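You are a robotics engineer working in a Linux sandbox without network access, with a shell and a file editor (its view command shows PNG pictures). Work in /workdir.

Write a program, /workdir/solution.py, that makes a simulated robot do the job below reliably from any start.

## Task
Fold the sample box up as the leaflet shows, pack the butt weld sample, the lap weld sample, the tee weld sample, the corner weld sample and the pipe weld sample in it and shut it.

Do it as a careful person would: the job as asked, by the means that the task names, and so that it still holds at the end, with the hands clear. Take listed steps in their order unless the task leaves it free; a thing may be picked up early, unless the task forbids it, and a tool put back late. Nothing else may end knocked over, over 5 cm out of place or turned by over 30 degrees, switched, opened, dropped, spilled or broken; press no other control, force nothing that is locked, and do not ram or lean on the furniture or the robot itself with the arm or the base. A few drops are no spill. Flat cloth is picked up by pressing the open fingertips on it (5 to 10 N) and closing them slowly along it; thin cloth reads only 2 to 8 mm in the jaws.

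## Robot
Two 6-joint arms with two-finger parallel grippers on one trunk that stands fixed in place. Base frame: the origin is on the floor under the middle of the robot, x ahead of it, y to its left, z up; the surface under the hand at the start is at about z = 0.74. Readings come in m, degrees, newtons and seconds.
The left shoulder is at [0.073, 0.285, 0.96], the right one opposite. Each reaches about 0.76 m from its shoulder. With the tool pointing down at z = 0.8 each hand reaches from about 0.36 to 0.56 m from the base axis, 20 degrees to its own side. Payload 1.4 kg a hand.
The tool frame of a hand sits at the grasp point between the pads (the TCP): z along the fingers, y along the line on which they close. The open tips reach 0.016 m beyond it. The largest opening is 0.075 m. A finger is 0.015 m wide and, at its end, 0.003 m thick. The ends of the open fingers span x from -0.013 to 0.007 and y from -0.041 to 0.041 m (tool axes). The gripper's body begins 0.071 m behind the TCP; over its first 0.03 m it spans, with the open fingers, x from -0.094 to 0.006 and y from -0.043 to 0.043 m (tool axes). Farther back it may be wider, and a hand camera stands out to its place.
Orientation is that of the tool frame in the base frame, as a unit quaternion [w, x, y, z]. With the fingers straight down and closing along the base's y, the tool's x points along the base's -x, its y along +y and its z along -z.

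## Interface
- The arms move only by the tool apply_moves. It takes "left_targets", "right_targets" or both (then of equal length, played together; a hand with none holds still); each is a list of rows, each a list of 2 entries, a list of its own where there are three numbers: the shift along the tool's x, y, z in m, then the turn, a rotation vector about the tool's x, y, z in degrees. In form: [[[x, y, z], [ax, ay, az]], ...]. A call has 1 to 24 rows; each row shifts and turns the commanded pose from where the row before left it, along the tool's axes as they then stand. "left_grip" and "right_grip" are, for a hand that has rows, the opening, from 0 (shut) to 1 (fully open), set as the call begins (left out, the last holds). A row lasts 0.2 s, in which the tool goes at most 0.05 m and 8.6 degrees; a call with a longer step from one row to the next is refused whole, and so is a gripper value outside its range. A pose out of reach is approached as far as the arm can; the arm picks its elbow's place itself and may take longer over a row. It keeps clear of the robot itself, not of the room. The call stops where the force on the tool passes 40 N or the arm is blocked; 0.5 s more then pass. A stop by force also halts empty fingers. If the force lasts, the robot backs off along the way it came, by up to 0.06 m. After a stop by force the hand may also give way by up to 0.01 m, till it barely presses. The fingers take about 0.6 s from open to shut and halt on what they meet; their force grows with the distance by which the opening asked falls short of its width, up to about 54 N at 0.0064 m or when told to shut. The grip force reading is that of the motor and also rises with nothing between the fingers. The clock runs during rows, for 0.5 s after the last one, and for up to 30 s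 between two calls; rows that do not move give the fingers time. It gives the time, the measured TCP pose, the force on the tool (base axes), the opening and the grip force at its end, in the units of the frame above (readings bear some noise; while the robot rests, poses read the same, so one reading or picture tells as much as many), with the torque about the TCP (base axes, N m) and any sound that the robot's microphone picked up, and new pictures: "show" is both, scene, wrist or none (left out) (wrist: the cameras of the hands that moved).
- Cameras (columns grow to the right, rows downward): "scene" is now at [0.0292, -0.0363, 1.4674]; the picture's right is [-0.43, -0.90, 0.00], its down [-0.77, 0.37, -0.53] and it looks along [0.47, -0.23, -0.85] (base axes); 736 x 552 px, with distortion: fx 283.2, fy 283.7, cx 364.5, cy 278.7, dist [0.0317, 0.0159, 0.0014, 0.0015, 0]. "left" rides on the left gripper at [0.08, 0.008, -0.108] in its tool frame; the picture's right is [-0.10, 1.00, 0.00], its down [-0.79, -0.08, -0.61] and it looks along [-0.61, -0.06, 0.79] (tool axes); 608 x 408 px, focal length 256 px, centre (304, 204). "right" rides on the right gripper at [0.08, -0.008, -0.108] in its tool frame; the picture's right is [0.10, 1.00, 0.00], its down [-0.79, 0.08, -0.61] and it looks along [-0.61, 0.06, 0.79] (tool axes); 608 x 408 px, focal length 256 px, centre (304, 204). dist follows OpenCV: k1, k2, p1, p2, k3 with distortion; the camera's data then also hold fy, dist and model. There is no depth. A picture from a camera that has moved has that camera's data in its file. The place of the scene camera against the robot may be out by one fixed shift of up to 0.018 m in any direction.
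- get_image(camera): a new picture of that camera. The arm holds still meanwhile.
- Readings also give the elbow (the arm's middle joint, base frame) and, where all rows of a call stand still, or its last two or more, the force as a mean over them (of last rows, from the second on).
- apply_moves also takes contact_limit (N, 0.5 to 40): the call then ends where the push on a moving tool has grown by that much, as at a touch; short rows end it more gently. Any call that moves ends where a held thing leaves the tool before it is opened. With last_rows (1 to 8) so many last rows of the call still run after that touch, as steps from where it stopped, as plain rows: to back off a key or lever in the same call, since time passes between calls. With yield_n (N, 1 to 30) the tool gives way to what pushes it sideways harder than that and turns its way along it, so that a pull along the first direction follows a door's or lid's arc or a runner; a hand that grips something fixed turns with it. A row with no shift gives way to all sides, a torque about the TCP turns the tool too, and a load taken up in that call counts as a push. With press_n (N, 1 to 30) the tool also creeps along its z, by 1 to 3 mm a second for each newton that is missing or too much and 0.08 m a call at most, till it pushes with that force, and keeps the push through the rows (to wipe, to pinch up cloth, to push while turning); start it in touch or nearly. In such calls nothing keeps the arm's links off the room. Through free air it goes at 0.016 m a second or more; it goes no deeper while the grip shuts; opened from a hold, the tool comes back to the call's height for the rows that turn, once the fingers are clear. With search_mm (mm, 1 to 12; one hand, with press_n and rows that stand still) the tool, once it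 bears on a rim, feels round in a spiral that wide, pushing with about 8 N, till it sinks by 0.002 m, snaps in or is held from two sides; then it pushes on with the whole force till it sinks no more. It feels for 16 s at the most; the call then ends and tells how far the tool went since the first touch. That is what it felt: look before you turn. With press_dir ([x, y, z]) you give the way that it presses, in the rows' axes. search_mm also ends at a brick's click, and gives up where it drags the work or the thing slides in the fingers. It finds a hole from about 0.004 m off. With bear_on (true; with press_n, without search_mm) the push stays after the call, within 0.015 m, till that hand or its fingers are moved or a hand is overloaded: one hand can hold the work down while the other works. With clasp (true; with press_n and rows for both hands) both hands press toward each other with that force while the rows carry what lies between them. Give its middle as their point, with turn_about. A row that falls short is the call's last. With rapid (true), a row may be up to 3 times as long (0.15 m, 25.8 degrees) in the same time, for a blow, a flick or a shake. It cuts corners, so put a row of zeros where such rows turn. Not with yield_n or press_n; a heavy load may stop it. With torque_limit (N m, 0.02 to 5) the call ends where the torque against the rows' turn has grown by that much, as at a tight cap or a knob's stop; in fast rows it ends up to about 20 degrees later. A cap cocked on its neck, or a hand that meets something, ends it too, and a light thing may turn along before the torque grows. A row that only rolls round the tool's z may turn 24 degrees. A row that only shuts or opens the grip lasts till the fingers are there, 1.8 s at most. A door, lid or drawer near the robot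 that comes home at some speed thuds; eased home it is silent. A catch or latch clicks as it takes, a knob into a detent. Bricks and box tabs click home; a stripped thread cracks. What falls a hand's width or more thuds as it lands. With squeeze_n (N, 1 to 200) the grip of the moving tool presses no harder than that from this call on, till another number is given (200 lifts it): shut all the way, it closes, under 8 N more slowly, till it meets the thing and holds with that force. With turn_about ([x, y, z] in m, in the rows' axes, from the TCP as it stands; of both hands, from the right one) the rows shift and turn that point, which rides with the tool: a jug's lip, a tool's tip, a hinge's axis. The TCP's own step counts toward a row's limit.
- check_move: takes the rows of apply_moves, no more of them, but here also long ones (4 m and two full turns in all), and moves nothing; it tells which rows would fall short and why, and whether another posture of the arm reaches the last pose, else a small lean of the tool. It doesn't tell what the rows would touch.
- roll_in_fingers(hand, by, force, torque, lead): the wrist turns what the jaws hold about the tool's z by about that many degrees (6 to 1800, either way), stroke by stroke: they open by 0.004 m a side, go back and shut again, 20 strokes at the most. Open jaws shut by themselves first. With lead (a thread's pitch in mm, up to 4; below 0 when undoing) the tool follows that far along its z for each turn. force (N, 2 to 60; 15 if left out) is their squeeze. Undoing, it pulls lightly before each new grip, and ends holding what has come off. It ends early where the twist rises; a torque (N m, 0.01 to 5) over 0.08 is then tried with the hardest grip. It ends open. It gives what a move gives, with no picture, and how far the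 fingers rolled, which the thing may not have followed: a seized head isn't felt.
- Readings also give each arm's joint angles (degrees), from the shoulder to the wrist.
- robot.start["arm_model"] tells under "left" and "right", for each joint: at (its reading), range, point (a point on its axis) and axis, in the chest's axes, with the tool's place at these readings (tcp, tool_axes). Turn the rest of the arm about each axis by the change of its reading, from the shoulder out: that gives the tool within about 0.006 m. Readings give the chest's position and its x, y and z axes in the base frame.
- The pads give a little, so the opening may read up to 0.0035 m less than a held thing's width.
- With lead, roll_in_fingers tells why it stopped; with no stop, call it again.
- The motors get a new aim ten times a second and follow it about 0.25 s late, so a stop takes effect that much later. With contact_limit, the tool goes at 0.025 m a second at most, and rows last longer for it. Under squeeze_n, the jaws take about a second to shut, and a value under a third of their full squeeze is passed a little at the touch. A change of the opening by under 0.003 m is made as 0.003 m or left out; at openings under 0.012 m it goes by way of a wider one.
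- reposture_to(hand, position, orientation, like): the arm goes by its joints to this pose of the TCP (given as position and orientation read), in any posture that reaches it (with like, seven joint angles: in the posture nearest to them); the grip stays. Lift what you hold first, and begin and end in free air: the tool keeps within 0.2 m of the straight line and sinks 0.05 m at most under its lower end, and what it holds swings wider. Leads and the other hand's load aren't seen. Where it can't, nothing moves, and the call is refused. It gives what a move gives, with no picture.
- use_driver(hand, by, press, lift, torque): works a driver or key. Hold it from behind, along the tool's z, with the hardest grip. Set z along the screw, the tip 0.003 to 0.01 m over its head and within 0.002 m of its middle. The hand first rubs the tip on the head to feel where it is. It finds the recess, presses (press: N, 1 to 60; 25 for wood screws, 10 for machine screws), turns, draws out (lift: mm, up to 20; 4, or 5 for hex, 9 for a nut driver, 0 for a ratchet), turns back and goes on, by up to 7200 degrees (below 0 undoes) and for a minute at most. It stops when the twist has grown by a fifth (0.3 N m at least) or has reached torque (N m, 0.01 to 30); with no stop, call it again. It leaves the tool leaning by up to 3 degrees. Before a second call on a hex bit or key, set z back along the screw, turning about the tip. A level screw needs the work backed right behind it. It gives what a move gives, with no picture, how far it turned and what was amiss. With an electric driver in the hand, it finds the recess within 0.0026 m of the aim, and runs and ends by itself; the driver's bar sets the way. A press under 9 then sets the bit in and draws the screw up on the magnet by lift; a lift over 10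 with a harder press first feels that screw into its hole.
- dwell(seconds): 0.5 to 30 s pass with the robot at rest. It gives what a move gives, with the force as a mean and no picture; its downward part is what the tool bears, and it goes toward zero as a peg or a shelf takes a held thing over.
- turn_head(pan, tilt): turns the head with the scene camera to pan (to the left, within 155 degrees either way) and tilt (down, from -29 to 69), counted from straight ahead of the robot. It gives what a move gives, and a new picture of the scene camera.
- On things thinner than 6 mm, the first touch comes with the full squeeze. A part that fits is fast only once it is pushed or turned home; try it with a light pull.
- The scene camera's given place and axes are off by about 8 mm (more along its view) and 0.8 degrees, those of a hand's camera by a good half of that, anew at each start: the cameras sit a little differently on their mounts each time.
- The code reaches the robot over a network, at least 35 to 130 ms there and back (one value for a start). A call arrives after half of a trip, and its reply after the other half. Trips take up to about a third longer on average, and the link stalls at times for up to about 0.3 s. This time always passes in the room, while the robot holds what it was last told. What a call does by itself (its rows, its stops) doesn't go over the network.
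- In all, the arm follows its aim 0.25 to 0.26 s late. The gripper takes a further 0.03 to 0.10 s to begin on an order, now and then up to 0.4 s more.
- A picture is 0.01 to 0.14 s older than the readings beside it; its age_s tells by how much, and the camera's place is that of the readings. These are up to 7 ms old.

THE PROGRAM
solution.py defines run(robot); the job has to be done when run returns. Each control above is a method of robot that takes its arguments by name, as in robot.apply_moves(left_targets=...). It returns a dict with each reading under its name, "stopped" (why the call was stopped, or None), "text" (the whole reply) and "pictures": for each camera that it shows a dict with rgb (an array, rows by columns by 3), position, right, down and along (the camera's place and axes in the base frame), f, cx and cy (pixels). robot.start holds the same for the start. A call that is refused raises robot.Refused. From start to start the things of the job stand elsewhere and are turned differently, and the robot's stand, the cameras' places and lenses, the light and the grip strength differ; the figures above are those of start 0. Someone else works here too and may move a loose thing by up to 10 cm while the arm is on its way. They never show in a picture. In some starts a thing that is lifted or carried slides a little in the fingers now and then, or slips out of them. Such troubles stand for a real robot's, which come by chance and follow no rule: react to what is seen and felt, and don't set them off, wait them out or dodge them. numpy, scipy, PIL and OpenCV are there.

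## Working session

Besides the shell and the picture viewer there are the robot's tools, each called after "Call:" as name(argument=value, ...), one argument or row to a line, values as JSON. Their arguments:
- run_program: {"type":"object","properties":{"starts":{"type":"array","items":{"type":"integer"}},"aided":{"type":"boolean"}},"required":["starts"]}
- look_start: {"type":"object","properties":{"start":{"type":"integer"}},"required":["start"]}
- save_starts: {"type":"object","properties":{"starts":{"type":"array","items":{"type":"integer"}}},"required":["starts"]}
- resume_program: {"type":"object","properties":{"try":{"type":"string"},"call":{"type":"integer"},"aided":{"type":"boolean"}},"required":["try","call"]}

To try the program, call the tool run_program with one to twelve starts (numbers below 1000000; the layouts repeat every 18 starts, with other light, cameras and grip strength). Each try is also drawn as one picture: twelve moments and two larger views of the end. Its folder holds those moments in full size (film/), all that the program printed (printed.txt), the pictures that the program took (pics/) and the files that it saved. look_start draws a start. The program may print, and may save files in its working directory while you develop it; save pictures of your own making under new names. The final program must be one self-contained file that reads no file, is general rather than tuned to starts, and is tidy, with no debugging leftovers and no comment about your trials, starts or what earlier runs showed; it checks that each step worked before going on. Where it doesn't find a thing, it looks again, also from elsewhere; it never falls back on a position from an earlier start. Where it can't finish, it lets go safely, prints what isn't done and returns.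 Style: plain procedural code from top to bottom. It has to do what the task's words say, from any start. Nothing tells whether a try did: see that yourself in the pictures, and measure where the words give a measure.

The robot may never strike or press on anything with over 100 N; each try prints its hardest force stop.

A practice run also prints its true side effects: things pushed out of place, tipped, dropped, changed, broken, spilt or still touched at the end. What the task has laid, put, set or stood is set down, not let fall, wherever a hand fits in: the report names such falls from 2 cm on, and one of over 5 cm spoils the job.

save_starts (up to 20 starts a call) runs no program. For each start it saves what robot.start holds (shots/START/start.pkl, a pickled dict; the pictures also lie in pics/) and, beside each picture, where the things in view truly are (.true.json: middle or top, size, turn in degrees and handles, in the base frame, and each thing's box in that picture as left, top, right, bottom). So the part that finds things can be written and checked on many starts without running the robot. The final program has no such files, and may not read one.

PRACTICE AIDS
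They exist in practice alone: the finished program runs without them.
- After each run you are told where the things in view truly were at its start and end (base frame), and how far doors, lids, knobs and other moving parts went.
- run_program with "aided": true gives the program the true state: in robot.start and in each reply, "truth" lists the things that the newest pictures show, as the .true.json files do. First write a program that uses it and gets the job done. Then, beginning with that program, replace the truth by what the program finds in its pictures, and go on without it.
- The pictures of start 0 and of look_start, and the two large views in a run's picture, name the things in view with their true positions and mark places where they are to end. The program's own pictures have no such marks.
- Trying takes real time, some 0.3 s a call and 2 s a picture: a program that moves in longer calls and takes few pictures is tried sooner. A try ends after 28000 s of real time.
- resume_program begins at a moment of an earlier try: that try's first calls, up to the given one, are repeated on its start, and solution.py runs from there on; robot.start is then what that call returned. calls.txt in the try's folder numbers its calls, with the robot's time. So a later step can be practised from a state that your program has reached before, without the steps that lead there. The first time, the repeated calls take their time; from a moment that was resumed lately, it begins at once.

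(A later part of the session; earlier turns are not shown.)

```bash
cd /workdir/src; cat f_samples.py g_pick.py h_track.py
```

```text
def block(along, across, up):
    """Corners (m) of a block's foot and of its top."""
    ring = [(along[0], across[0]), (along[1], across[0]), (along[1], across[1]), (along[0], across[1])]
    return np.array([[(x, y, z) for x, y in ring] for z in up]) / 1000


def drum(radius, up):
    return np.array([[(radius * cd(a), radius * sd(a), z) for a in range(0, 360, 20)] for z in up]) / 1000


# Each sample as upright parts from the bottom up (x along its length), and the turn after which it looks the same.
SAMPLES = {
    "butt": ([block((-25, 25), (-14, 14), (0, 14)), block((-2.5, 2.5), (-11, 11), (15, 15))], 180),
    "lap": ([block((-24, 24), (-18, 18), (0, 7)), block((-6, 24), (-18, 18), (7, 15))], 360),
    "tee": ([block((-25, 25), (-18, 18), (0, 4)), block((-25, 25), (-2, 2), (4, 24))], 180),
    "corner": ([block((-25, 25), (-14, 14), (0, 4)), block((-25, 25), (10, 14), (4, 24))], 360),
    "pipe": ([drum(17, (0, 24)), drum(13, (24, 24))], 1)}
PLATE = 0.01


def steel_in(cam, span):
    """From 1 where the picture is dark and grey like a sample to -1 elsewhere; span is a sample's length in pixels."""
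    red = cv2.GaussianBlur(cam["rgb"][..., 0].astype(np.float32), (0, 0), 0.7)
    shade = red / (cv2.morphologyEx(red, cv2.MORPH_CLOSE, np.ones((int(1.4 * span) | 1,) * 2)) + 1)
    grey = np.maximum((0.27 - cam["tint"]) / 0.08, (0.38 - shade) / 0.1)
    steel = np.clip(np.minimum((0.77 - shade) / 0.1, grey), -1, 1)
    disc = cv2.getStructuringElement(cv2.MORPH_ELLIPSE, (max(3, int(span / 8) | 1),) * 2)
    return cv2.morphologyEx(cv2.morphologyEx(steel, cv2.MORPH_CLOSE, disc), cv2.MORPH_OPEN, disc)


def fit_sample(cam, near, reach):
    """The sample whose outline and edges best suit the picture within reach (m) of a place: its kind, foot, yaw and the fit's quality."""
    foot = np.array([near[0], near[1], TABLE + PLATE / 2])
    scale = cam["f"] / ((foot - cam["position"]) @ cam["along"])
    half, slack = int(0.05 * scale), int(reach * scale) + 1
    middle = project(cam, foot + 0.01 * UP)[0].round()
    steel, light, tint = (cv2.getRectSubPix(image, (2 * (half + slack) + 1,) * 2, tuple(middle)) for image in (steel_in(cam, 0.05 * scale), cam["log"], cam["tint"]))
    edges = np.tanh(np.linalg.norm(np.gradient(cv2.GaussianBlur(light, (0, 0), 0.8)) + np.gradient(0.5 * tint), axis=0) / 0.06)
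    window = np.dstack([steel, cv2.GaussianBlur(edges, (0, 0), 0.8)]).astype(np.float32)
    rim = cv2.getStructuringElement(cv2.MORPH_ELLIPSE, (2 * max(2, round(0.005 * scale)) + 1,) * 2)

    def trial(kind, yaw):
        faces = np.zeros((2 * half + 1,) * 2, np.uint8)
        for k, part in enumerate(SAMPLES[kind][0]):
            pixels = np.int32(16 * (project(cam, foot + part @ rot(UP, yaw).T) - middle + half))
            cv2.fillConvexPoly(faces, cv2.convexHull(pixels), 2 * k + 1, shift=4)
            cv2.fillConvexPoly(faces, pixels[len(pixels) // 2:], 2 * k + 2, shift=4)
        body, lines = faces > 0, faces > cv2.erode(faces, np.ones((3, 3)))
        ring = (cv2.dilate(faces, rim) > 0) & ~body
        plain = (body | ring) & ~lines
        template = np.dstack([0.35 * (body / body.sum() - ring / ring.sum()), lines / lines.sum() - plain / plain.sum()])
        _, quality, _, corner = cv2.minMaxLoc(cv2.matchTemplate(window, template.astype(np.float32), cv2.TM_CCORR))
        return quality, kind, yaw, corner

    quality, kind, yaw, corner = max(trial(kind, yaw) for kind in SAMPLES for yaw in range(0, SAMPLES[kind][1], 6))
    pixel = project(cam, foot + 0.01 * UP)[0] + corner - slack
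    around = project(cam, on_plane(cam, pixel, foot[2] + 0.01) + [[0.034 * cd(a), 0.034 * sd(a), -0.008] for a in range(0, 360, 10)])
    rise = PLATE * np.clip(2 * np.mean(map_coordinates(cam["tint"], around.T[::-1], order=0, mode="nearest") < 0.22) - 0.3, 0, 1)
    return dict(kind=kind, foot=on_plane(cam, pixel, TABLE + rise + 0.01)[0] - 0.01 * UP, yaw=yaw, quality=quality)


def spot_samples(cam):
    """All samples that stand out in this picture of the hand's camera."""
    steel = from_above(cam, steel_in(cam, 0.05 * cam["f"] / (cam["position"][2] - TABLE)) + 1, TABLE + 0.015)
    blobs = cv2.GaussianBlur(steel, (0, 0), 3) - cv2.GaussianBlur(steel, (0, 0), 10)
    peaks = np.argwhere((blobs > 0.55) & (blobs == cv2.dilate(blobs, np.ones((15, 15)))))
    found = []
    for x, y in CORNER + CELL * peaks:
        column, row = project(cam, [x, y, TABLE + 0.015])[0]
        in_clear = 12 < column < 596 and 10 < row < (165 if 90 < column < 520 else 300)
        if in_clear and 0.17 < x < 0.9 and y > S["table_edge"]:
            found.append(fit_sample(cam, (x, y), 0.02))
    return [sample for sample in found if sample["quality"] > 0.42 and sample["foot"][1] > S["table_edge"]]


def map_ground(cam):
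    """Note where this picture shows wood or card and where the light plate, and how far the table reaches to the right."""
    warm = (cam["tint"] > 0.33) & (cam["tint"] < 0.8)
    light = (cam["tint"] < 0.2) & (cam["rgb"][..., 0] > 0.65 * np.median(cam["rgb"][..., 0][warm]))
    S["wood"] |= from_above(cam, warm.astype(np.uint8)) > 0
    S["plate"] |= from_above(cam, light.astype(np.uint8), TABLE + PLATE) > 0
    band = S["wood"][round((0.2 - CORNER[0]) / CELL):round((0.7 - CORNER[0]) / CELL)]
    S["table_edge"] = CORNER[1] + CELL * np.argmax(band.sum(0) > 25)


def leaning(tip, heading, tilt, back=0):
    """An aim with the jaws closing level, the fingers leaning toward heading and their lowest corner at tip."""
    ahead = np.array([cd(heading), sd(heading), 0])
    R = axes(ahead * sd(tilt) - UP * cd(tilt), -ahead)
    return np.asarray(tip) - R @ (TIP + [0.005, 0, back]), R


def sweep_for_samples(heading):
    """Look over the table with the right hand's camera, going outward along heading. Gives the samples, the clearest first."""
    cams = []
    for reach, height, tilt in ((0.22, 0.98, 0), (0.32, 0.96, 7), (0.44, 0.94, 16), (0.54, 0.93, 28)):
        tip = [0.06 + max(reach * cd(heading), 0.2), -0.3 + reach * sd(heading), height]
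        r = go(right=leaning(tip, heading, tilt), grips={"right": 1}, show="wrist", rest=3)
        prepare(r["pictures"]["right"])
        cams.append(hand_camera("right", r))
        map_ground(cams[-1])
    found = []
    for sample in sorted((sample for cam in cams for sample in spot_samples(cam)), key=lambda sample: -sample["quality"]):
        if all(apart(sample["foot"], other["foot"]) > 0.035 for other in found):
            found.append(sample)
    return found


def apart(a, b):
    return np.hypot(a[0] - b[0], a[1] - b[1])


def hand_balls(opening):
    """Balls (x, y, z, radius) in the tool's frame that stand for the fingers, and those for the rest of the right hand."""
    slices = ((0.014, -0.009, 0.003), (0.002, -0.023, 0.006), (-0.014, -0.039, 0.01), (-0.034, -0.058, 0.016), (-0.056, -0.082, 0.026))
    fingers = [(x, side * (opening + thick) / 2, z, thick / 2) for z, front, thick in slices for x in np.linspace(front, 0.005 - thick / 2, 5) for side in (-1, 1)]
    body = [(x, y, -0.087, 0.016) for x in np.linspace(-0.08, -0.008, 4) for y in np.linspace(-0.033, 0.033, 4)]
    body += [(-0.044, 0, z, 0.04) for z in (-0.125, -0.165)] + [(0.08, -0.008, -0.108, 0.022), (0.04, -0.005, -0.108, 0.01)]
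    return np.array(fingers), np.array(body)


def box_points(frame, angles):
    """Points all over the box's panels."""
    points = []
    for name in PANELS:
        corners = outline(name, angles)
        rim = np.concatenate([np.linspace(a, b, int(np.linalg.norm(b - a) / 0.012) + 2) for a, b in zip(corners, np.roll(corners, 1, 0))])
        points += [rim, rim[::2] * 0.66 + corners.mean(0) * 0.34, rim[::4] * 0.3 + corners.mean(0) * 0.7]
    return frame[0] + np.concatenate(points) @ frame[1].T


def obstacles(near, spare):
    """Balls that stand for the raised parts of the box near a place and for all loose samples but one."""
    points = box_points(S["frame"], S["angles"])
    balls = [(*p, 0.003) for p in points if p[2] > TABLE + 0.012 and apart(p, near) < 0.25]
    balls += [(*(other["foot"] + [s * cd(other["yaw"]), s * sd(other["yaw"]), 0.008]), 0.021)
              for other in S["samples"] if other is not spare for s in (-0.011, 0.011)]
    return np.array(balls + [(0, 0, 0, 0)])


def clearance(pose, opening, balls):
    """How far the right hand stays from these balls, the table, the side wall and the robot's platform."""
    fingers, body = hand_balls(opening)
    hand = np.vstack([fingers, body])
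    centres = pose[0] + hand[:, :3] @ pose[1].T
    (x, y, z), radii = centres.T, hand[:, 3]
    return min((cdist(centres, balls[:, :3]) - radii[:, None] - balls[:, 3]).min(), (z - radii)[len(fingers):].min() - TABLE,
               (y - radii).min() - S["table_edge"] + 0.035, (np.maximum(x - 0.16, z - 0.865) - radii).min())


def bearing(point):
    return np.degrees(np.arctan2(point[1] + 0.3, point[0] - 0.06))


def tip_on(foot, heading, tilt, short=0):
    """Where the fingers' lowest corner goes so that the pads lie about the middle of a sample."""
    return foot - (0.011 - 0.00024 * tilt + short) * np.array([cd(heading), sd(heading), 0])


def plan_grip(sample, liked=None, spare=None):
    """The best way to take a sample: heading, tilt, how far short of its middle, the opening, and what speaks against it."""
    balls, plans = obstacles(sample["foot"], spare or sample), []
    for heading in sample["yaw"] + np.arange(0, 360, 10):
        askew = 0 if sample["kind"] == "pipe" else abs((heading - sample["yaw"] + 90) % 180 - 90)
        opening = 0.058 if askew < 15 else 0.073
        for tilt, short in ((4, 0), (12, 0), (20, 0), (28, 0), (35, 0), (41, 0), (45, 0), (45, 0.01), (47, 0.018), (47, 0.026)):
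            pose = leaning(tip_on(sample["foot"], heading, tilt, short), heading, tilt)
            room = margin("right", *pose)
            if room > 1 and margin("right", pose[0] - 0.07 * pose[1][:, 2], pose[1]) > 1:
                cost = abs(tilt - 20) / 50 + min(askew / 20, 1 + (90 - askew) / 20) + 50 * short + max(0, 10 - room) / 15
                cost += 200 * max(0, 0.01 - clearance(pose, opening, balls)) + abs((heading - bearing(sample["foot"]) + 180) % 360 - 180) / 400
                plans.append((heading, tilt, short, opening, cost + (0 if liked is None else 0.3 * (1 - cd(heading - liked)))))
    return min(plans, key=lambda plan: plan[-1], default=(bearing(sample["foot"]), 47, 0.026, 0.073, 100))


def travel(goal, height=0.9):
    """Aims that take the right hand up to height, across and over to goal."""
    (p, R, _), (q, Q) = S["aim"]["right"], goal[:2]
    p, q = np.r_[p[:2], max(p[2], height)], np.r_[q[:2], max(q[2], height)]
    halfway = chain("right", (joints_for("right", p, R) + joints_for("right", q, Q)) / 2)[1]
    return [(p, R), ((p + q) / 2, halfway), (q, Q), goal]


def look_at(sample, heading, tilt):
    """Hover over a sample and measure it anew. Tells whether it is still there."""
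    tip = tip_on(sample["foot"], heading, tilt)
    for extra in range(0, 60, 5):
        pose = leaning(tip + 0.02 * UP, heading, min(tilt + extra, 50), 0.07 + max(0, tilt + extra - 50) / 300)
        if margin("right", *pose) > 3:
            break
    near = apart(pose[0], S["aim"]["right"][0]) < 0.12 and sample["foot"][1] < S["frame"][0][1] - 0.38
    r = go(right=pose if near else travel(pose), grips={"right": 1}, show="wrist", rest=3)
    prepare(r["pictures"]["right"])
    seen = fit_sample(hand_camera("right", r), sample["foot"], 0.028)
    if seen["quality"] > 0.4:
        sample.update(seen)
    return seen["quality"] > 0.4


def pick(sample):
    """Take a sample and lift it a little. Gives the hold's tilt, width and shortfall, or None where the sample is not there."""
    heading, tilt, *_ = plan_grip(sample)
    for _ in range(4):
        before, liked = sample["foot"], heading
        if not look_at(sample, heading, tilt):
            return None
        heading, tilt, short, opening, _ = plan_grip(sample, liked)
        if apart(before, sample["foot"]) < 0.006 and cd(heading - liked) > cd(25):
            break
    tip = tip_on(sample["foot"], heading, tilt, short)
    go(right=leaning(tip + 0.012 * UP, heading, tilt, 0.03), grips={"right": opening / 0.075}, step=0.025, rest=1)
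    go(right=[leaning(tip + 0.01 * UP, heading, tilt), leaning(tip - 0.002 * UP, heading, tilt)], step=0.005)
    p, R = true_pose("right")
    if (p + R @ TIP)[2] > tip[2] + 0.013:
        return None
    shut("right", leaning(tip - 0.001 * UP, heading, tilt), 45)
    go(right=leaning(tip + 0.025 * UP, heading, tilt), step=0.01)
    return dict(tilt=tilt, width=S["last"]["right_width"], short=short, heading=heading) if holding() else None


def holding():
    return S["last"]["right_width"] > 0.0015


def set_down(hold, foot, heading, tilt, height):
    """Carry what the right hand holds at this height to foot, set it down and let go."""
    tip = tip_on(np.asarray(foot), heading, tilt, hold["short"])
    go(right=travel(leaning(tip + (height - tip[2]) * UP, heading, tilt), height), step=0.03, rest=0)
    go(right=leaning(tip + 0.012 * UP, heading, tilt), step=0.015, rest=1)
    if not holding():
        raise RuntimeError("the sample slipped out")
    go(right=leaning(tip - 0.002 * UP, heading, tilt), step=0.005)
    go(right=leaning(tip, heading, tilt), grips={"right": min(1, (S["last"]["right_width"] + 0.011) / 0.075)}, rest=3)
    go(right=[leaning(tip + 0.03 * UP, heading, tilt), leaning(tip + 0.085 * UP, heading, tilt)], step=0.02, rest=0)


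def distance_to(mask):
    return CELL * cv2.distanceTransform((~mask).astype(np.uint8), cv2.DIST_L2, 5)


def room_from_blank(places):
    """For each cell of the table, how far it is from the flat blank at any of these places."""
    swept = np.zeros(CELLS, np.uint8)
    for origin, B in map(frame_of, places):
        for name in PANELS:
            cv2.fillPoly(swept, [np.int32(((origin + outline(name, {}) @ B.T)[:, :2] - CORNER)[:, ::-1] / CELL)], 1)
    return distance_to(swept > 0)


def cell_of(point):
    return tuple(np.round((np.asarray(point)[:2] - CORNER) / CELL).astype(int))


def free_spot(sample, room):
    """A level place near the right arm that is clear of the blank, the wall and the other samples."""
    x, y = CORNER[:, None, None] + CELL * np.indices(CELLS)
    wood, plate = (distance_to(cv2.morphologyEx(S[key].astype(np.uint8), cv2.MORPH_CLOSE, np.ones((5, 5))) == 0) for key in ("wood", "plate"))
    crowd = np.min([np.hypot(x - other["foot"][0], y - other["foot"][1]) for other in S["samples"] if other is not sample] + [np.ones(CELLS)], axis=0)
    lacks = (0.034 - np.maximum(wood, plate), 0.056 - room, 0.072 - crowd, S["table_edge"] + 0.055 - y, 0.27 - x, np.hypot(x - 0.06, y + 0.3) - 0.52)
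    cost = 30 * np.maximum(lacks, 0).sum(0) + 0.3 * np.hypot(x - sample["foot"][0], y - sample["foot"][1]) - np.minimum(crowd, 0.1)
    cell = np.unravel_index(cost.argmin(), CELLS)
    return np.array([x[cell], y[cell], TABLE + PLATE * (plate[cell] > wood[cell])])


def set_aside(sample, hold, room, height):
    """Put the held sample down on a free spot, lying so that it is easy to take again."""
    foot = free_spot(sample, room)
    heading, tilt, *_ = plan_grip(dict(sample, foot=foot, kind="pipe"), spare=sample)
    set_down(hold, foot, heading, max(tilt, min(hold["tilt"], 35) - 8), height)
    sample.update(foot=foot, yaw=sample["yaw"] + heading - hold["heading"])


SIDES = ("far side", "near side")
GIVE = 0.007  # how far the arms bend, unseen by their motors, before the card slides
# Poses from which a hand's camera overlooks the box: the tip (m) in the box's frame, the fingers' way and the camera's side.
OUTLOOKS = {"left": [((0, 0.05, 0.15), (0, 0, -1), (0, 1, 0)), ((-0.03, 0.06, 0.16), (0, 0, -1), (-1, 0, 0)), ((0.02, 0.1, 0.14), (0, -0.3, -1), (-0.5, 1, 0))],
            "right": [((-0.085, -0.16, 0.17), (0.27, 0, -1), (-1, 0, 0)), ((0, -0.22, 0.2), (0, 0.1, -1), (0, -1, 0)), ((-0.06, -0.2, 0.17), (0.2, 0.2, -1), (-1, -1, 0))]}
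CLOSE_LOOKS = {"front wall": ((0, 0.09, 0.12), -UP, (-1, 0, 0)), "far wing": ((0.04, -0.16, 0.16), (0.27, 0, -1), (-1, 0, 0))}
for name, m in (("far", 1), ("near", -1)):
    CLOSE_LOOKS[name + " side"] = (0.1 * m, 0, 0.12), -UP, (0, 1, 0)
    for end, n in (("front", 1), ("back", -1)):
        CLOSE_LOOKS[f"{name} {end} ear"] = (0.056 * m, 0.075 * n, 0.1), -UP, (-1, 0, 0)


def see_box(hand, *choices):
    """Measure the box's place in this hand's newest picture, and from each list of choices the angles that suit. Tells whether that worked."""
    prepare(S["last"]["pictures"][hand])
    cam, angles, free = hand_camera(hand, S["last"]), S["angles"], [name for options in choices for name in options[0]]
    steady = [name for name in PANELS if not any(name in carried_by(loose) for loose in free)]
    frame = slide_to_fit(cam, S["frame"], angles, 0.021, 6, steady)
    for options in choices:
        angles = swing_to_fit(cam, frame, angles, options)
    names = free + [name for name in SIDES if name not in free and angles.get(name, 0) > 25]
    frame, angles, spread, _ = refine(cam, frame, angles, [0.005, 0.005, 0.002, 0.7, 0.7, 2], names, (0.003, 0.002, 0.0012))
    strength, mean = agreement(cam, frame, angles)
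    if strength < 60 or mean < 0.3 or max(spread[:2]) > 0.002 or any(agreement(cam, frame, angles, carried_by(next(iter(options[0]))))[0] < 3 for options in choices):
        return False
    S["frame"], S["angles"] = frame_of(place_of(frame)), angles
    return True


def raised(hand, height=0.88):
    p, R, _ = S["aim"][hand]
    return np.r_[p[:2], max(p[2], height)], R


def overlook(hand, *choices):
    """Look at the box from one outlook after the other, till it is measured."""
    for outlook in [CLOSE_LOOKS[name] for options in choices for name in options[0] if name in CLOSE_LOOKS] + OUTLOOKS[hand]:
        go(**{hand: [raised(hand), at(*outlook)]}, show="wrist", rest=3)
        if see_box(hand, *choices):
            return
    raise RuntimeError("the box is not where it was")


def look(hand, *choices):
    """Measure the box in the hand's newest picture, else from elsewhere."""
    if not (hand in S["last"].get("pictures", {}) and see_box(hand, *choices)):
        overlook(hand, *choices)


def park(*hands):
    go(**{hand: [raised(hand), PARK[hand]] for hand in hands}, rest=0)


def let_go():
    """Open both hands where they stand, draw them back and park them."""
    for hand in HANDS:
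        for stage in range(3):
            try:
                p, R = true_pose(hand)
                S["aim"][hand] = p, R, NO_FORCE
                if stage == 0:
                    go(**{hand: (p, R)}, grips={hand: np.clip(S["last"][hand + "_width"] / 0.075 + 0.15, 0.3, 1)}, rest=3)
                elif stage == 1 and p[2] < 0.9:
                    go(**{hand: (p - 0.05 * R[:, 2] + 0.02 * UP, R)}, step=0.015, rest=0)
                elif stage == 2:
                    park(hand)
                    anchor(hand)
            except (RuntimeError, S["robot"].Refused):
                pass


def find_box(hand, *choices):
    """Seek the box all over the table with the scene camera, then measure it from near."""
    park(*HANDS)
    frame = box_in_scene(scene_camera(), 0.2)
    if frame is not None:
        S["frame"] = frame_of(place_of(frame))
    overlook(hand, *choices)


def see_to(what, act, done, hand, *choices, tries=4):
    """Act till the step is done. After a mishap, let go and find the box again."""
    lost = False
    for _ in range(tries):
        try:
            if lost:
                find_box(hand, *choices)
            lost = False
            if not done():
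                act()
            if done():
                return
        except (RuntimeError, S["robot"].Refused) as mishap:
            print(f"{what}: {mishap}")
            lost = True
            let_go()
    raise RuntimeError(f"could not {what}")


def off_place(place, shift, turn):
    now = place_of(S["frame"])
    return apart(now, place) > shift or abs(now[2] - place[2]) > turn


def pressing(hand, spot, height, press=0, pull=np.zeros(3)):
    """An aim for a shut hand whose tips bear on the card at a spot of the table."""
    R, force = axes(-UP, [0, 1, 0]) if hand == "left" else axes([0, 0.25, -1], [0, -1, 0]), pull - press * UP
    return np.r_[spot[:2], TABLE + height] - R @ TIP, R, np.r_[force, np.cross(R @ TIP, force)]


def drag(place):
    """Press a shut hand on each end of the card and slide it to this place, watching it with the scene camera."""
    ends, press = {"left": (0, 0.15 if angle("front wall") < 5 else 0.02, 0), "right": (0.01, -0.235, 0)}, PRESS
    spots = {hand: S["frame"][0] + S["frame"][1] @ ends[hand] for hand in HANDS}
    go(**{hand: [raised(hand), pressing(hand, spots[hand], 0.14), pressing(hand, spots[hand], 0.015)] for hand in HANDS}, grips=dict.fromkeys(HANDS, 0), squeeze_n=20, rest=0)
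    go(**{hand: pressing(hand, spots[hand], CARD - 0.002) for hand in HANDS}, step=0.004, rest=0)
    for _ in range(5):
        start, tracks = place_of(S["frame"]), {}
        frames = [frame_of(p) for p in np.linspace(start, place, int(max(apart(start, place) / 0.008, abs(start[2] - place[2]) / 1.5)) + 4)]
        for hand in HANDS:
            way = np.array([origin + B @ ends[hand] for origin, B in frames])
            way -= way[0]
            pull = 0.5 * press * way[-1] / max(np.linalg.norm(way[-1]), 0.006)
            tracks[hand] = [pressing(hand, spots[hand] + step, CARD, press, pull * min(k / 2, 1)) for k, step in enumerate(way)]
            spots[hand] = spots[hand] + way[-1]
        play(tracks)
        seen = box_in_scene(scene_camera(), 0.2)
        S["frame"] = frame_of(place if seen is None else place_of(seen))
        state("scene " + str(seen is not None), HANDS)
        if not off_place(place, 0.005, 2):
            break
    go(**{hand: (true_pose(hand)[0] + 0.002 * UP, S["aim"][hand][1]) for hand in HANDS}, rest=1)
    go(**{hand: raised(hand) for hand in HANDS}, rest=0)
    park("right")
    overlook("left")


def bring_to(place, shift=0.018, turn=7):
    """Drag the box to this place where it stands too far from it."""
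    for _ in range(3):
        if off_place(place, shift, turn):
            drag(np.array(place))
    if off_place(place, shift + 0.006, turn + 2):
        raise RuntimeError("the box would not slide")
```

```bash
cd /workdir/src; cat i_fold.py
```

```text
# Where the box is to stand (x, y, yaw) so that the arms reach well.
FLAT_PLACE, NEAR_PLACE, WORK_PLACE = (0.32, 0.14, 0), (0.367, 0.145, 0), (0.335, 0.135, 0)
TIP_PLACE, ROLL_PLACE = (0.335, 0.15, 0), (0.355, 0.135, 0)
FAR_WING_PLACE, NEAR_WING_PLACE, PACK_PLACE = (0.358, 0.14, -8), (0.374, 0.14, 4), (0.34, 0.125, 0)
EARS = ("far back ear", "near back ear", "far front ear", "near front ear")
BACK_WALL = span("back wall", 0, 45)
SET_TIME = 4


def angle(name):
    return S["angles"].get(name, 0)


def on_panel(name, angles, point, heading, camera, back=0, moment=0):
    """An aim that has the panel between the jaws: the tip at a point of the flat blank (mm), the fingers along heading."""
    R, t = folded(name, angles)
    Z = np.array([cd(heading), sd(heading), 0])
    tip = np.r_[np.array(point) / 1000, CARD / 2] - back * Z
    p, tool, wrench = at(R @ tip + t, R @ Z, R @ np.cross(UP, Z) * camera)
    return p, tool, wrench + np.r_[0, 0, 0, S["frame"][1] @ R @ np.cross(crease(name)[1], UP) * moment]


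def pinch(hand, aim, squeeze):
    if not 0.0004 < shut(hand, aim, squeeze) < 0.012:
        raise RuntimeError("the fingers missed the card")


def side_lean(name, tilt):
    return 0 if name == "far side" else 0.75 * max(0, tilt - 20)


def straddle(name, inside, tilt, width, press=0, z=CARD, outer=0):
    """The inner fingertip on the base, inside (m) from the crease; the outer finger beyond the side's edge."""
    hinge, out = crease(name)
    Z, X, lean = out * sd(tilt) - UP * cd(tilt), np.array([0, 1.0, 0]), side_lean(name, tilt)
    Z, X = Z * cd(lean) - X * sd(lean), X * cd(lean) + Z * sd(lean)
    side = -np.sign(axes(Z, X)[:, 1] @ out)
    p, R, wrench = at(hinge * [1, 1, 0] - out * inside + UP * z, Z, X, [0, 0, -press], np.array([-0.002, side * (width / 2 + 0.001), 0.016]))
    return p, R, wrench + np.r_[-outer * UP, np.cross(R @ [-0.002, -side * width / 2, 0.016], -outer * UP)]


def side_grip(name, hand, bend, lean=0, back=0, moment=0):
    m, h = (1 if name == "far side" else -1), (1 if hand == "left" else -1)
    return on_panel(name, {name: bend}, (104 * m, 0), 90 + 90 * m + lean * m * h, -m * h, back, moment)


def lever_side(name):
    """Clamp the side's edge against a fingertip that bears on the base, and rock the hand to bend the side up.
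    Tells whether the side came up so far that the hand now holds it by its faces."""
    def stance_of(bend):
        return min(0.025, 0.069 - 0.0535 * cd(bend)), 0.0535 * sd(bend)

    def width(tilt):
        return inside * cd(tilt) + np.sqrt(max(0.0535 ** 2 - (rise + inside * sd(tilt)) ** 2, 0)) - 0.001

    go(left=[raised("left", 0.86), straddle(name, 0.015, -2, 0.075, z=0.085)], grips={"left": 1}, show="wrist", rest=3)
    look("left", span(name, 0, 70))
    (inside, rise), top, first = stance_of(angle(name)), 43, 17 if name == "far side" else 9
    go(left=[straddle(name, inside, -2, 0.075, z=0.07), straddle(name, inside, -2, 0.075, z=0.01)], step=0.02)
    go(left=straddle(name, inside, -2, 0.075, z=-0.003), step=0.004)
    go(left=straddle(name, inside, -2, 0.075, first, z=0, outer=2.5), step=0.02)
    play({"left": between(S["aim"]["left"], straddle(name, inside, -2, width(0), first, outer=1.5), 3)}, grips={"left": 0}, squeeze_n=11, rest=3)
    play({"left": [straddle(name, inside, tilt, width(tilt), min(17, first + tilt)) for tilt in np.r_[1, 5.5:top + 1:7.5]]}, rest=0)
    if angle(name) > 15 and S["last"]["left_width"] < 0.035:
        pinch("left", side_grip(name, "left", 125, side_lean(name, 35)), 40)
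        return True
    shift = np.clip(NEAR_PLACE[0] - S["frame"][0][0], 0, 0.015) if name == "near side" else 0
    p, R, wrench = straddle(name, inside, top, 0.075, 3)
    go(left=(p + [shift, 0, 0], R, wrench), grips={"left": 1}, rest=1)
    go(left=[(p + [shift, 0, 0.03] + S["frame"][1] @ crease(name)[1] * 0.01, R), straddle(name, 0.015, 0, 0.075, z=0.12)], show="wrist")
    look("left", span(name, 0, 80))
    return False


def pinch_side(name, hand, lean):
    go(**{hand: [raised(hand), side_grip(name, hand, 88, lean, 0.08)]}, grips={hand: 0.8}, show="wrist", rest=3)
    see_box(hand, span(name, angle(name) - 15, angle(name) + 15))
    p, R, _ = side_grip(name, hand, 88, lean)
    go(**{hand: (p + S["frame"][1] @ crease(name)[1] * 0.025 * cd(angle(name)), R)}, step=0.02)
    pinch(hand, (p, R), 40)


def overfold_side(name, hand, lean, start):
    """Bend the held side far past upright and give the crease time to set."""
    go(**{hand: [side_grip(name, hand, a, lean, moment=max(a - 90, 0) / 130) for a in np.linspace(start, 146 - lean / 16, 5)[1:]]})
    S["robot"].dwell(seconds=SET_TIME)
    go(**{hand: [side_grip(name, hand, a, lean) for a in np.linspace(145, 88, 4)[1:]]})


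def leave_side(name, hand, place, lean=0):
    """Carry the box by the held side to this place, let go and look."""
    S["frame"] = frame_of(place)
    go(**{hand: side_grip(name, hand, 86, lean)}, step=0.015)
    go(**{hand: side_grip(name, hand, 86, lean)}, grips={hand: 0.45}, rest=2)
    go(**{hand: side_grip(name, hand, 86, lean, 0.085)}, show="wrist")
    S["angles"][name] = 80
    look(hand, span(name, 35, 100))


def fold_far_side():
    name = "far side"
    if angle(name) > 45:
        bring_to(WORK_PLACE, 0.04, 10)
        pinch_side(name, "left", 0)
        overfold_side(name, "left", 0, 90)
    else:
        bring_to(FLAT_PLACE, 0.022 if angle(name) > 5 else 0.014, 9 if angle(name) > 5 else 5)
        if not lever_side(name):
            return
        overfold_side(name, "left", 0, 120)
    leave_side(name, "left", NEAR_PLACE)


def fold_near_side():
    name = "near side"
    if angle(name) <= 45:
        bring_to(NEAR_PLACE, 0.015, 7)
        if lever_side(name):
            leave_side(name, "left", WORK_PLACE)
        return
    bring_to((0.337, 0.125, 0))
    park("left")
    pinch_side(name, "right", 33)
    overfold_side(name, "right", 33, 90)
    leave_side(name, "right", WORK_PLACE, 33)


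def ear_grip(name, bend, back=0, side=87):
    m, n = (1 if "far" in name else -1), (1 if "front" in name else -1)
    return on_panel(name, {PANELS[name][0]: side, name: bend}, (121 * m, 114 * n), 90 + 90 * m, -n, back, max(bend - 90, 0) / 300)


def on_blank(height, press=0):
    return at([0, -0.25, 0.005 + height], [0, sd(30), -cd(30)], [0, -1, 0], -press * UP)


def fold_ear(name):
    """Bend an ear in, while the right hand holds the blank down by its lid."""
    if S["aim"]["right"][0][2] > TABLE + 0.04:
        bring_to(WORK_PLACE)
        go(right=[raised("right"), on_blank(0.12), on_blank(0.012)], grips={"right": 1}, rest=1)
        go(right=on_blank(-0.002), step=0.004, rest=1)
        go(right=on_blank(0, 14))
        overlook("left")
    first = max(angle(name), 15)
    p, R = ear_grip(name, angle(name), 0, angle(PANELS[name][0]))[0], ear_grip(name, first)[1]
    go(left=(p + 0.055 * UP, R), grips={"left": 0.7}, rest=0)
    go(left=(p, R), step=0.02)
    pinch("left", ear_grip(name, first), 30)
    go(left=[ear_grip(name, a) for a in np.linspace(first, 145, 12)[1:]], turn=8.3)
    S["robot"].dwell(seconds=SET_TIME)
    go(left=[ear_grip(name, a) for a in np.linspace(145, 88, 5)[1:]], turn=8.3, rest=1)
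    go(left=ear_grip(name, 88), grips={"left": 0.3}, rest=3)
    go(left=ear_grip(name, 88, 0.06), show="wrist")
    S["angles"][name] = 84
    look("left", span(name, -10, 100))


def tipped(pose, name, bend, press=0):
    """The aim carried along as the box is tipped about the crease of this wall."""
    origin, B = S["frame"]
    hinge, out = crease(name)
    turn, pivot = rot(B @ np.cross(UP, out), bend), origin + B @ hinge
    return pivot + turn @ (pose[0] - pivot), turn @ pose[1], np.r_[-press * UP, 0, 0, 0]


def tip_box(grip, wall, top):
    """Tip the held box onto this wall, so that the table bends its crease."""
    go(left=[tipped(grip, wall, a, 2) for a in np.linspace(0, top, 9)[1:]])
    S["robot"].dwell(seconds=SET_TIME)
    go(left=[tipped(grip, wall, a) for a in np.linspace(top, 0, 9)[1:]])


def raise_front_wall():
    def grip(bend, back=0):
        return on_panel("far side", {"far side": bend}, (110, 30), 158, -1, back)

    bring_to(WORK_PLACE)
    go(left=[raised("left", 0.85), grip(angle("far side"), 0.07)], grips={"left": 0.5}, rest=0)
    go(left=grip(angle("far side")), step=0.02)
    pinch("left", grip(88), 60)
    S["frame"] = frame_of(TIP_PLACE)
    go(left=grip(88), step=0.015, rest=0)
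    tip_box(grip(88), "front wall", 76)
    S["frame"] = frame_of(ROLL_PLACE)
    go(left=grip(88), step=0.015)
    go(left=grip(88), grips={"left": 0.4}, rest=3)
    go(left=grip(88, 0.07), rest=0)
    overlook("left", span("front wall", 0, 70))


def astride(tip, tilt, width, force=(0, 0, 0)):
    """The left hand with its jaws along v: the leading fingertip at (v, z) in mm, the fingers pointing back by tilt."""
    return at(np.r_[0, tip] / 1000, [0, -sd(tilt), -cd(tilt)], [-1, 0, 0], force, np.array([-0.002, -width / 2, 0.016]))


def on_inner_wall(front, fold, reach, tilt, push):
    """The leading fingertip on the inner wall's outer face, reach (mm) from the base along the card."""
    top = min(0.6 * fold, 90)
    R, t = folded("inner wall", {"front wall": front, "wall top": top, "inner wall": fold - top})
    tip = R @ [0, 0.074 + reach / 1000, -0.001] + t
    return astride(1000 * tip[1:], tilt, 0.05, push * R[:, 2] if np.isscalar(push) else push)


def near_grip(bend, back=0, press=0):
    p, R, _ = on_panel("near side", {"near side": bend}, (-110, -8), 30, -1, back)
    return p, R, np.r_[-press * UP, 0, 0, 0]


# The inner wall's way over the ears: its bend, the finger's place on it (mm), the hand's tilt and its push (N).
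ROLL = ((25, 96, 35, (0, -2, -1)), (50, 95, 20, (0, -2, -2.5)), (75, 93, 5, (0, -1, -4)), (100, 91, 0, (0, 0, -4)),
        (120, 91, 0, (0, 1, -4)), (140, 91, 0, (0, 2, -4)), (160, 93, 0, (0, 3, -3)))
FRONT_STATES = [{"front wall": front, "wall top": 0.55 * fold, "inner wall": 0.45 * fold} for front in range(10, 76, 4) for fold in (0, 35, 70, 105)]
FRONT_STATES += [{"front wall": 88, "wall top": top, "inner wall": inner} for top, inner in ((79, 100), (70, 108), (70, 90))]


def roll_front_wall():
    """Hold the near side; push the front wall up, roll the inner wall over the ears and press its tabs home."""
    bring_to(ROLL_PLACE, 0.015)
    p, R = near_grip(angle("near side"))[0], near_grip(88)[1]
    go(right=[raised("right"), (p - 0.07 * R[:, 2], R)], left=[raised("left"), astride((190, 120), 45, 0.05)], grips={"right": 0.5, "left": 0.67}, rest=0)
    go(right=(p, R), step=0.02)
    pinch("right", near_grip(91, 0, 1), 60)
    go(right=near_grip(91, 0, 6))
    first = angle("front wall") - 7
    go(left=[astride((190, 55), 45, 0.05), on_inner_wall(first, 0, 96, 45, 0)], rest=0)
    go(left=[on_inner_wall(a, 0, 96, 45, 1) for a in np.linspace(first + 8, 86, 6)], step=0.015)
    for fold, reach, tilt, push in ROLL:
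        go(left=on_inner_wall(88, fold, reach, tilt, push), step=0.006, turn=4)
    go(left=astride((50, 11), -8, 0.05, (0, 3, 0)), step=0.005, turn=3)
    go(left=astride((62, 11), -8, 0.016), grips={"left": 0}, squeeze_n=60, step=0.01, rest=7)
    go(left=astride((66, 13), 0, 0.009), step=0.005, turn=3)
    for height, opening in ((13, 0.125), (6, 0.125), (8, 0.17), (8, 0.3)):
        go(left=astride((66, height), 0, 0.009), grips={"left": opening}, step=0.002, rest=4)
    go(left=astride((70, 100), 0, 0), right=near_grip(91, 0, 1))
    go(right=near_grip(90), grips={"right": 0.4}, rest=2)
    go(right=near_grip(90, 0.08), rest=0)
    park("right")
    look_at_front()


def look_at_front():
    go(left=astride((70, 105), 0, 0), grips={"left": 0.5}, show="wrist")
    look("left", FRONT_STATES)


def seat_tabs():
    """Grip the double wall lightly and slide down it, so that the tabs go into their slots."""
    go(left=astride((55, 100), 0, 0.03), grips={"left": 0.4}, rest=0)
    go(left=astride((55, 28), 0, 0.03), step=0.02)
    go(left=astride((70, 28), 0, 0), grips={"left": 0}, squeeze_n=18, rest=6)
    for height in (22, 12):
        if S["clicks"] < 2:
            go(left=astride((70, height), 0, 0, -21 * UP), step=0.003)
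    go(left=true_pose("left"))
    go(left=S["aim"]["left"], grips={"left": 0.3})
    look_at_front()


def is_rolled():
    return angle("wall top") + angle("inner wall") > 145


def lock_front_wall():
    if not is_rolled():
        S["clicks"] = 0
        roll_front_wall()
    if is_rolled() and S["clicks"] < 2:
        seat_tabs()


def holder(bend=89, back=0, press=0):
    p, R, _ = on_panel("near side", {"near side": bend}, (-112, 15), -32, 1, back)
    return p, R, np.r_[-press * UP, 0, 0, 0]


def take_hold():
    """Grip the near side with the left hand, unless it does so already."""
    if not 0.0004 < S["last"]["left_width"] < 0.008:
        bring_to(WORK_PLACE, 0.045, 14)
        go(left=[raised("left"), holder(back=0.07)], grips={"left": 0.5}, rest=0)
        go(left=holder(), step=0.02)
        pinch("left", holder(), 60)


def carry(place):
    take_hold()
    S["frame"] = frame_of(place)
    go(left=holder(), step=0.015, rest=1)
    go(left=holder(press=6))


def look_at_lid(*choices):
    overlook("right", BACK_WALL, *choices)


def raise_back_wall():
    carry((0.335, 0.145, 0))
    tip_box(holder(), "back wall", 66)
    carry(FAR_WING_PLACE)
    S["angles"]["back wall"] = 25
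    look_at_lid()


def wing_grip(name, bend, back=0):
    m = 1 if name == "far wing" else -1
    return on_panel(name, {**S["angles"], name: bend}, (116 * m, -222), 95 + 5 * m, m, back, bend / 900)


def fold_wing(name):
    place, first = (FAR_WING_PLACE, 10) if name == "far wing" else (NEAR_WING_PLACE, 38)
    if off_place(place, 0.008, 4) or S["last"]["left_width"] > 0.008:
        carry(place)
        look_at_lid()
    first = max(first, angle(name))
    p, R = wing_grip(name, angle(name))[0], wing_grip(name, first)[1]
    go(right=[(p - 0.07 * R[:, 2] + 0.04 * UP, R), (p - 0.06 * R[:, 2], R)], grips={"right": 0.7}, rest=0)
    go(right=(p, R), step=0.02)
    pinch("right", wing_grip(name, first), 40)
    go(right=[wing_grip(name, a) for a in np.linspace(first, 152, 12)[1:]], turn=8.3)
    S["robot"].dwell(seconds=SET_TIME)
    go(right=[wing_grip(name, a) for a in np.linspace(152, 90, 5)[1:]], turn=8.3, rest=1)
    go(right=wing_grip(name, 90), grips={"right": 0.3}, rest=3)
    go(right=wing_grip(name, 90, 0.08), rest=0)
    S["angles"][name] = 86
    look_at_lid(span(name, 0, 100))


def flap_grip(bend, back=0):
    return on_panel("flap", {**S["angles"], "lid": angle("lid") - bend / 8, "flap": bend}, (0, -282), 62, 1, back, bend / 900)


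def fold_flap():
    if off_place(NEAR_WING_PLACE, 0.008, 4) or S["last"]["left_width"] > 0.008:
        carry(NEAR_WING_PLACE)
        look_at_lid()
    first, top = angle("flap"), 108 + angle("flap") / 4
    p, R, _ = flap_grip(first, 0.07)
    go(right=[(p + 0.05 * UP, R), (p, R)], grips={"right": 0.7}, rest=0)
    go(right=flap_grip(first), step=0.02)
    pinch("right", flap_grip(first), 40)
    go(right=[flap_grip(a) for a in np.linspace(first, top, 10)[1:]], turn=8.3)
    S["robot"].dwell(seconds=SET_TIME)
    go(right=[flap_grip(a) for a in np.linspace(top, 0.6 * top, 4)[1:]], turn=8.3, rest=1)
    go(right=flap_grip(0.6 * top), grips={"right": 0.4}, rest=2)
    go(right=flap_grip(0.6 * top, 0.07), rest=0)
    S["angles"]["flap"] = 60
    look_at_lid(span("flap", -10, 90))


def release_box():
    carry(PACK_PLACE)
    go(left=holder(), rest=1)
    go(left=holder(), grips={"left": 0.35}, rest=2)
    go(left=holder(back=0.08), rest=0)
    park("left")
    look_at_lid()


def fold_box():
    for name, act in zip(SIDES, (fold_far_side, fold_near_side)):
        see_to(f"fold the {name}", act, lambda: angle(name) >= 76, "left", span(name, 0, 100), tries=10)
    for name in EARS:
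        see_to(f"fold the {name}", lambda: fold_ear(name), lambda: angle(name) >= 74, "left", span(name, -10, 100))
    go(right=raised("right", 0.8), rest=0)
    park("right")
    see_to("raise the front wall", raise_front_wall, lambda: angle("front wall") >= 28, "left", span("front wall", 0, 70))
    see_to("lock the front wall", lock_front_wall, lambda: S["clicks"] >= 2 and is_rolled(), "left", FRONT_STATES, tries=6)
    see_to("raise the back wall", raise_back_wall, lambda: angle("back wall") >= 17, "right", BACK_WALL)
    for name in ("far wing", "near wing"):
        see_to(f"fold the {name}", lambda: fold_wing(name), lambda: angle(name) >= 74, "right", BACK_WALL, span(name, 0, 100))
    see_to("fold the flap", fold_flap, lambda: angle("flap") >= 48, "right", BACK_WALL, span("flap", -10, 90))
    see_to("set the box ready", release_box, lambda: S["last"]["left_width"] > 0.008 and not off_place(PACK_PLACE, 0.02, 9), "right", BACK_WALL)
```

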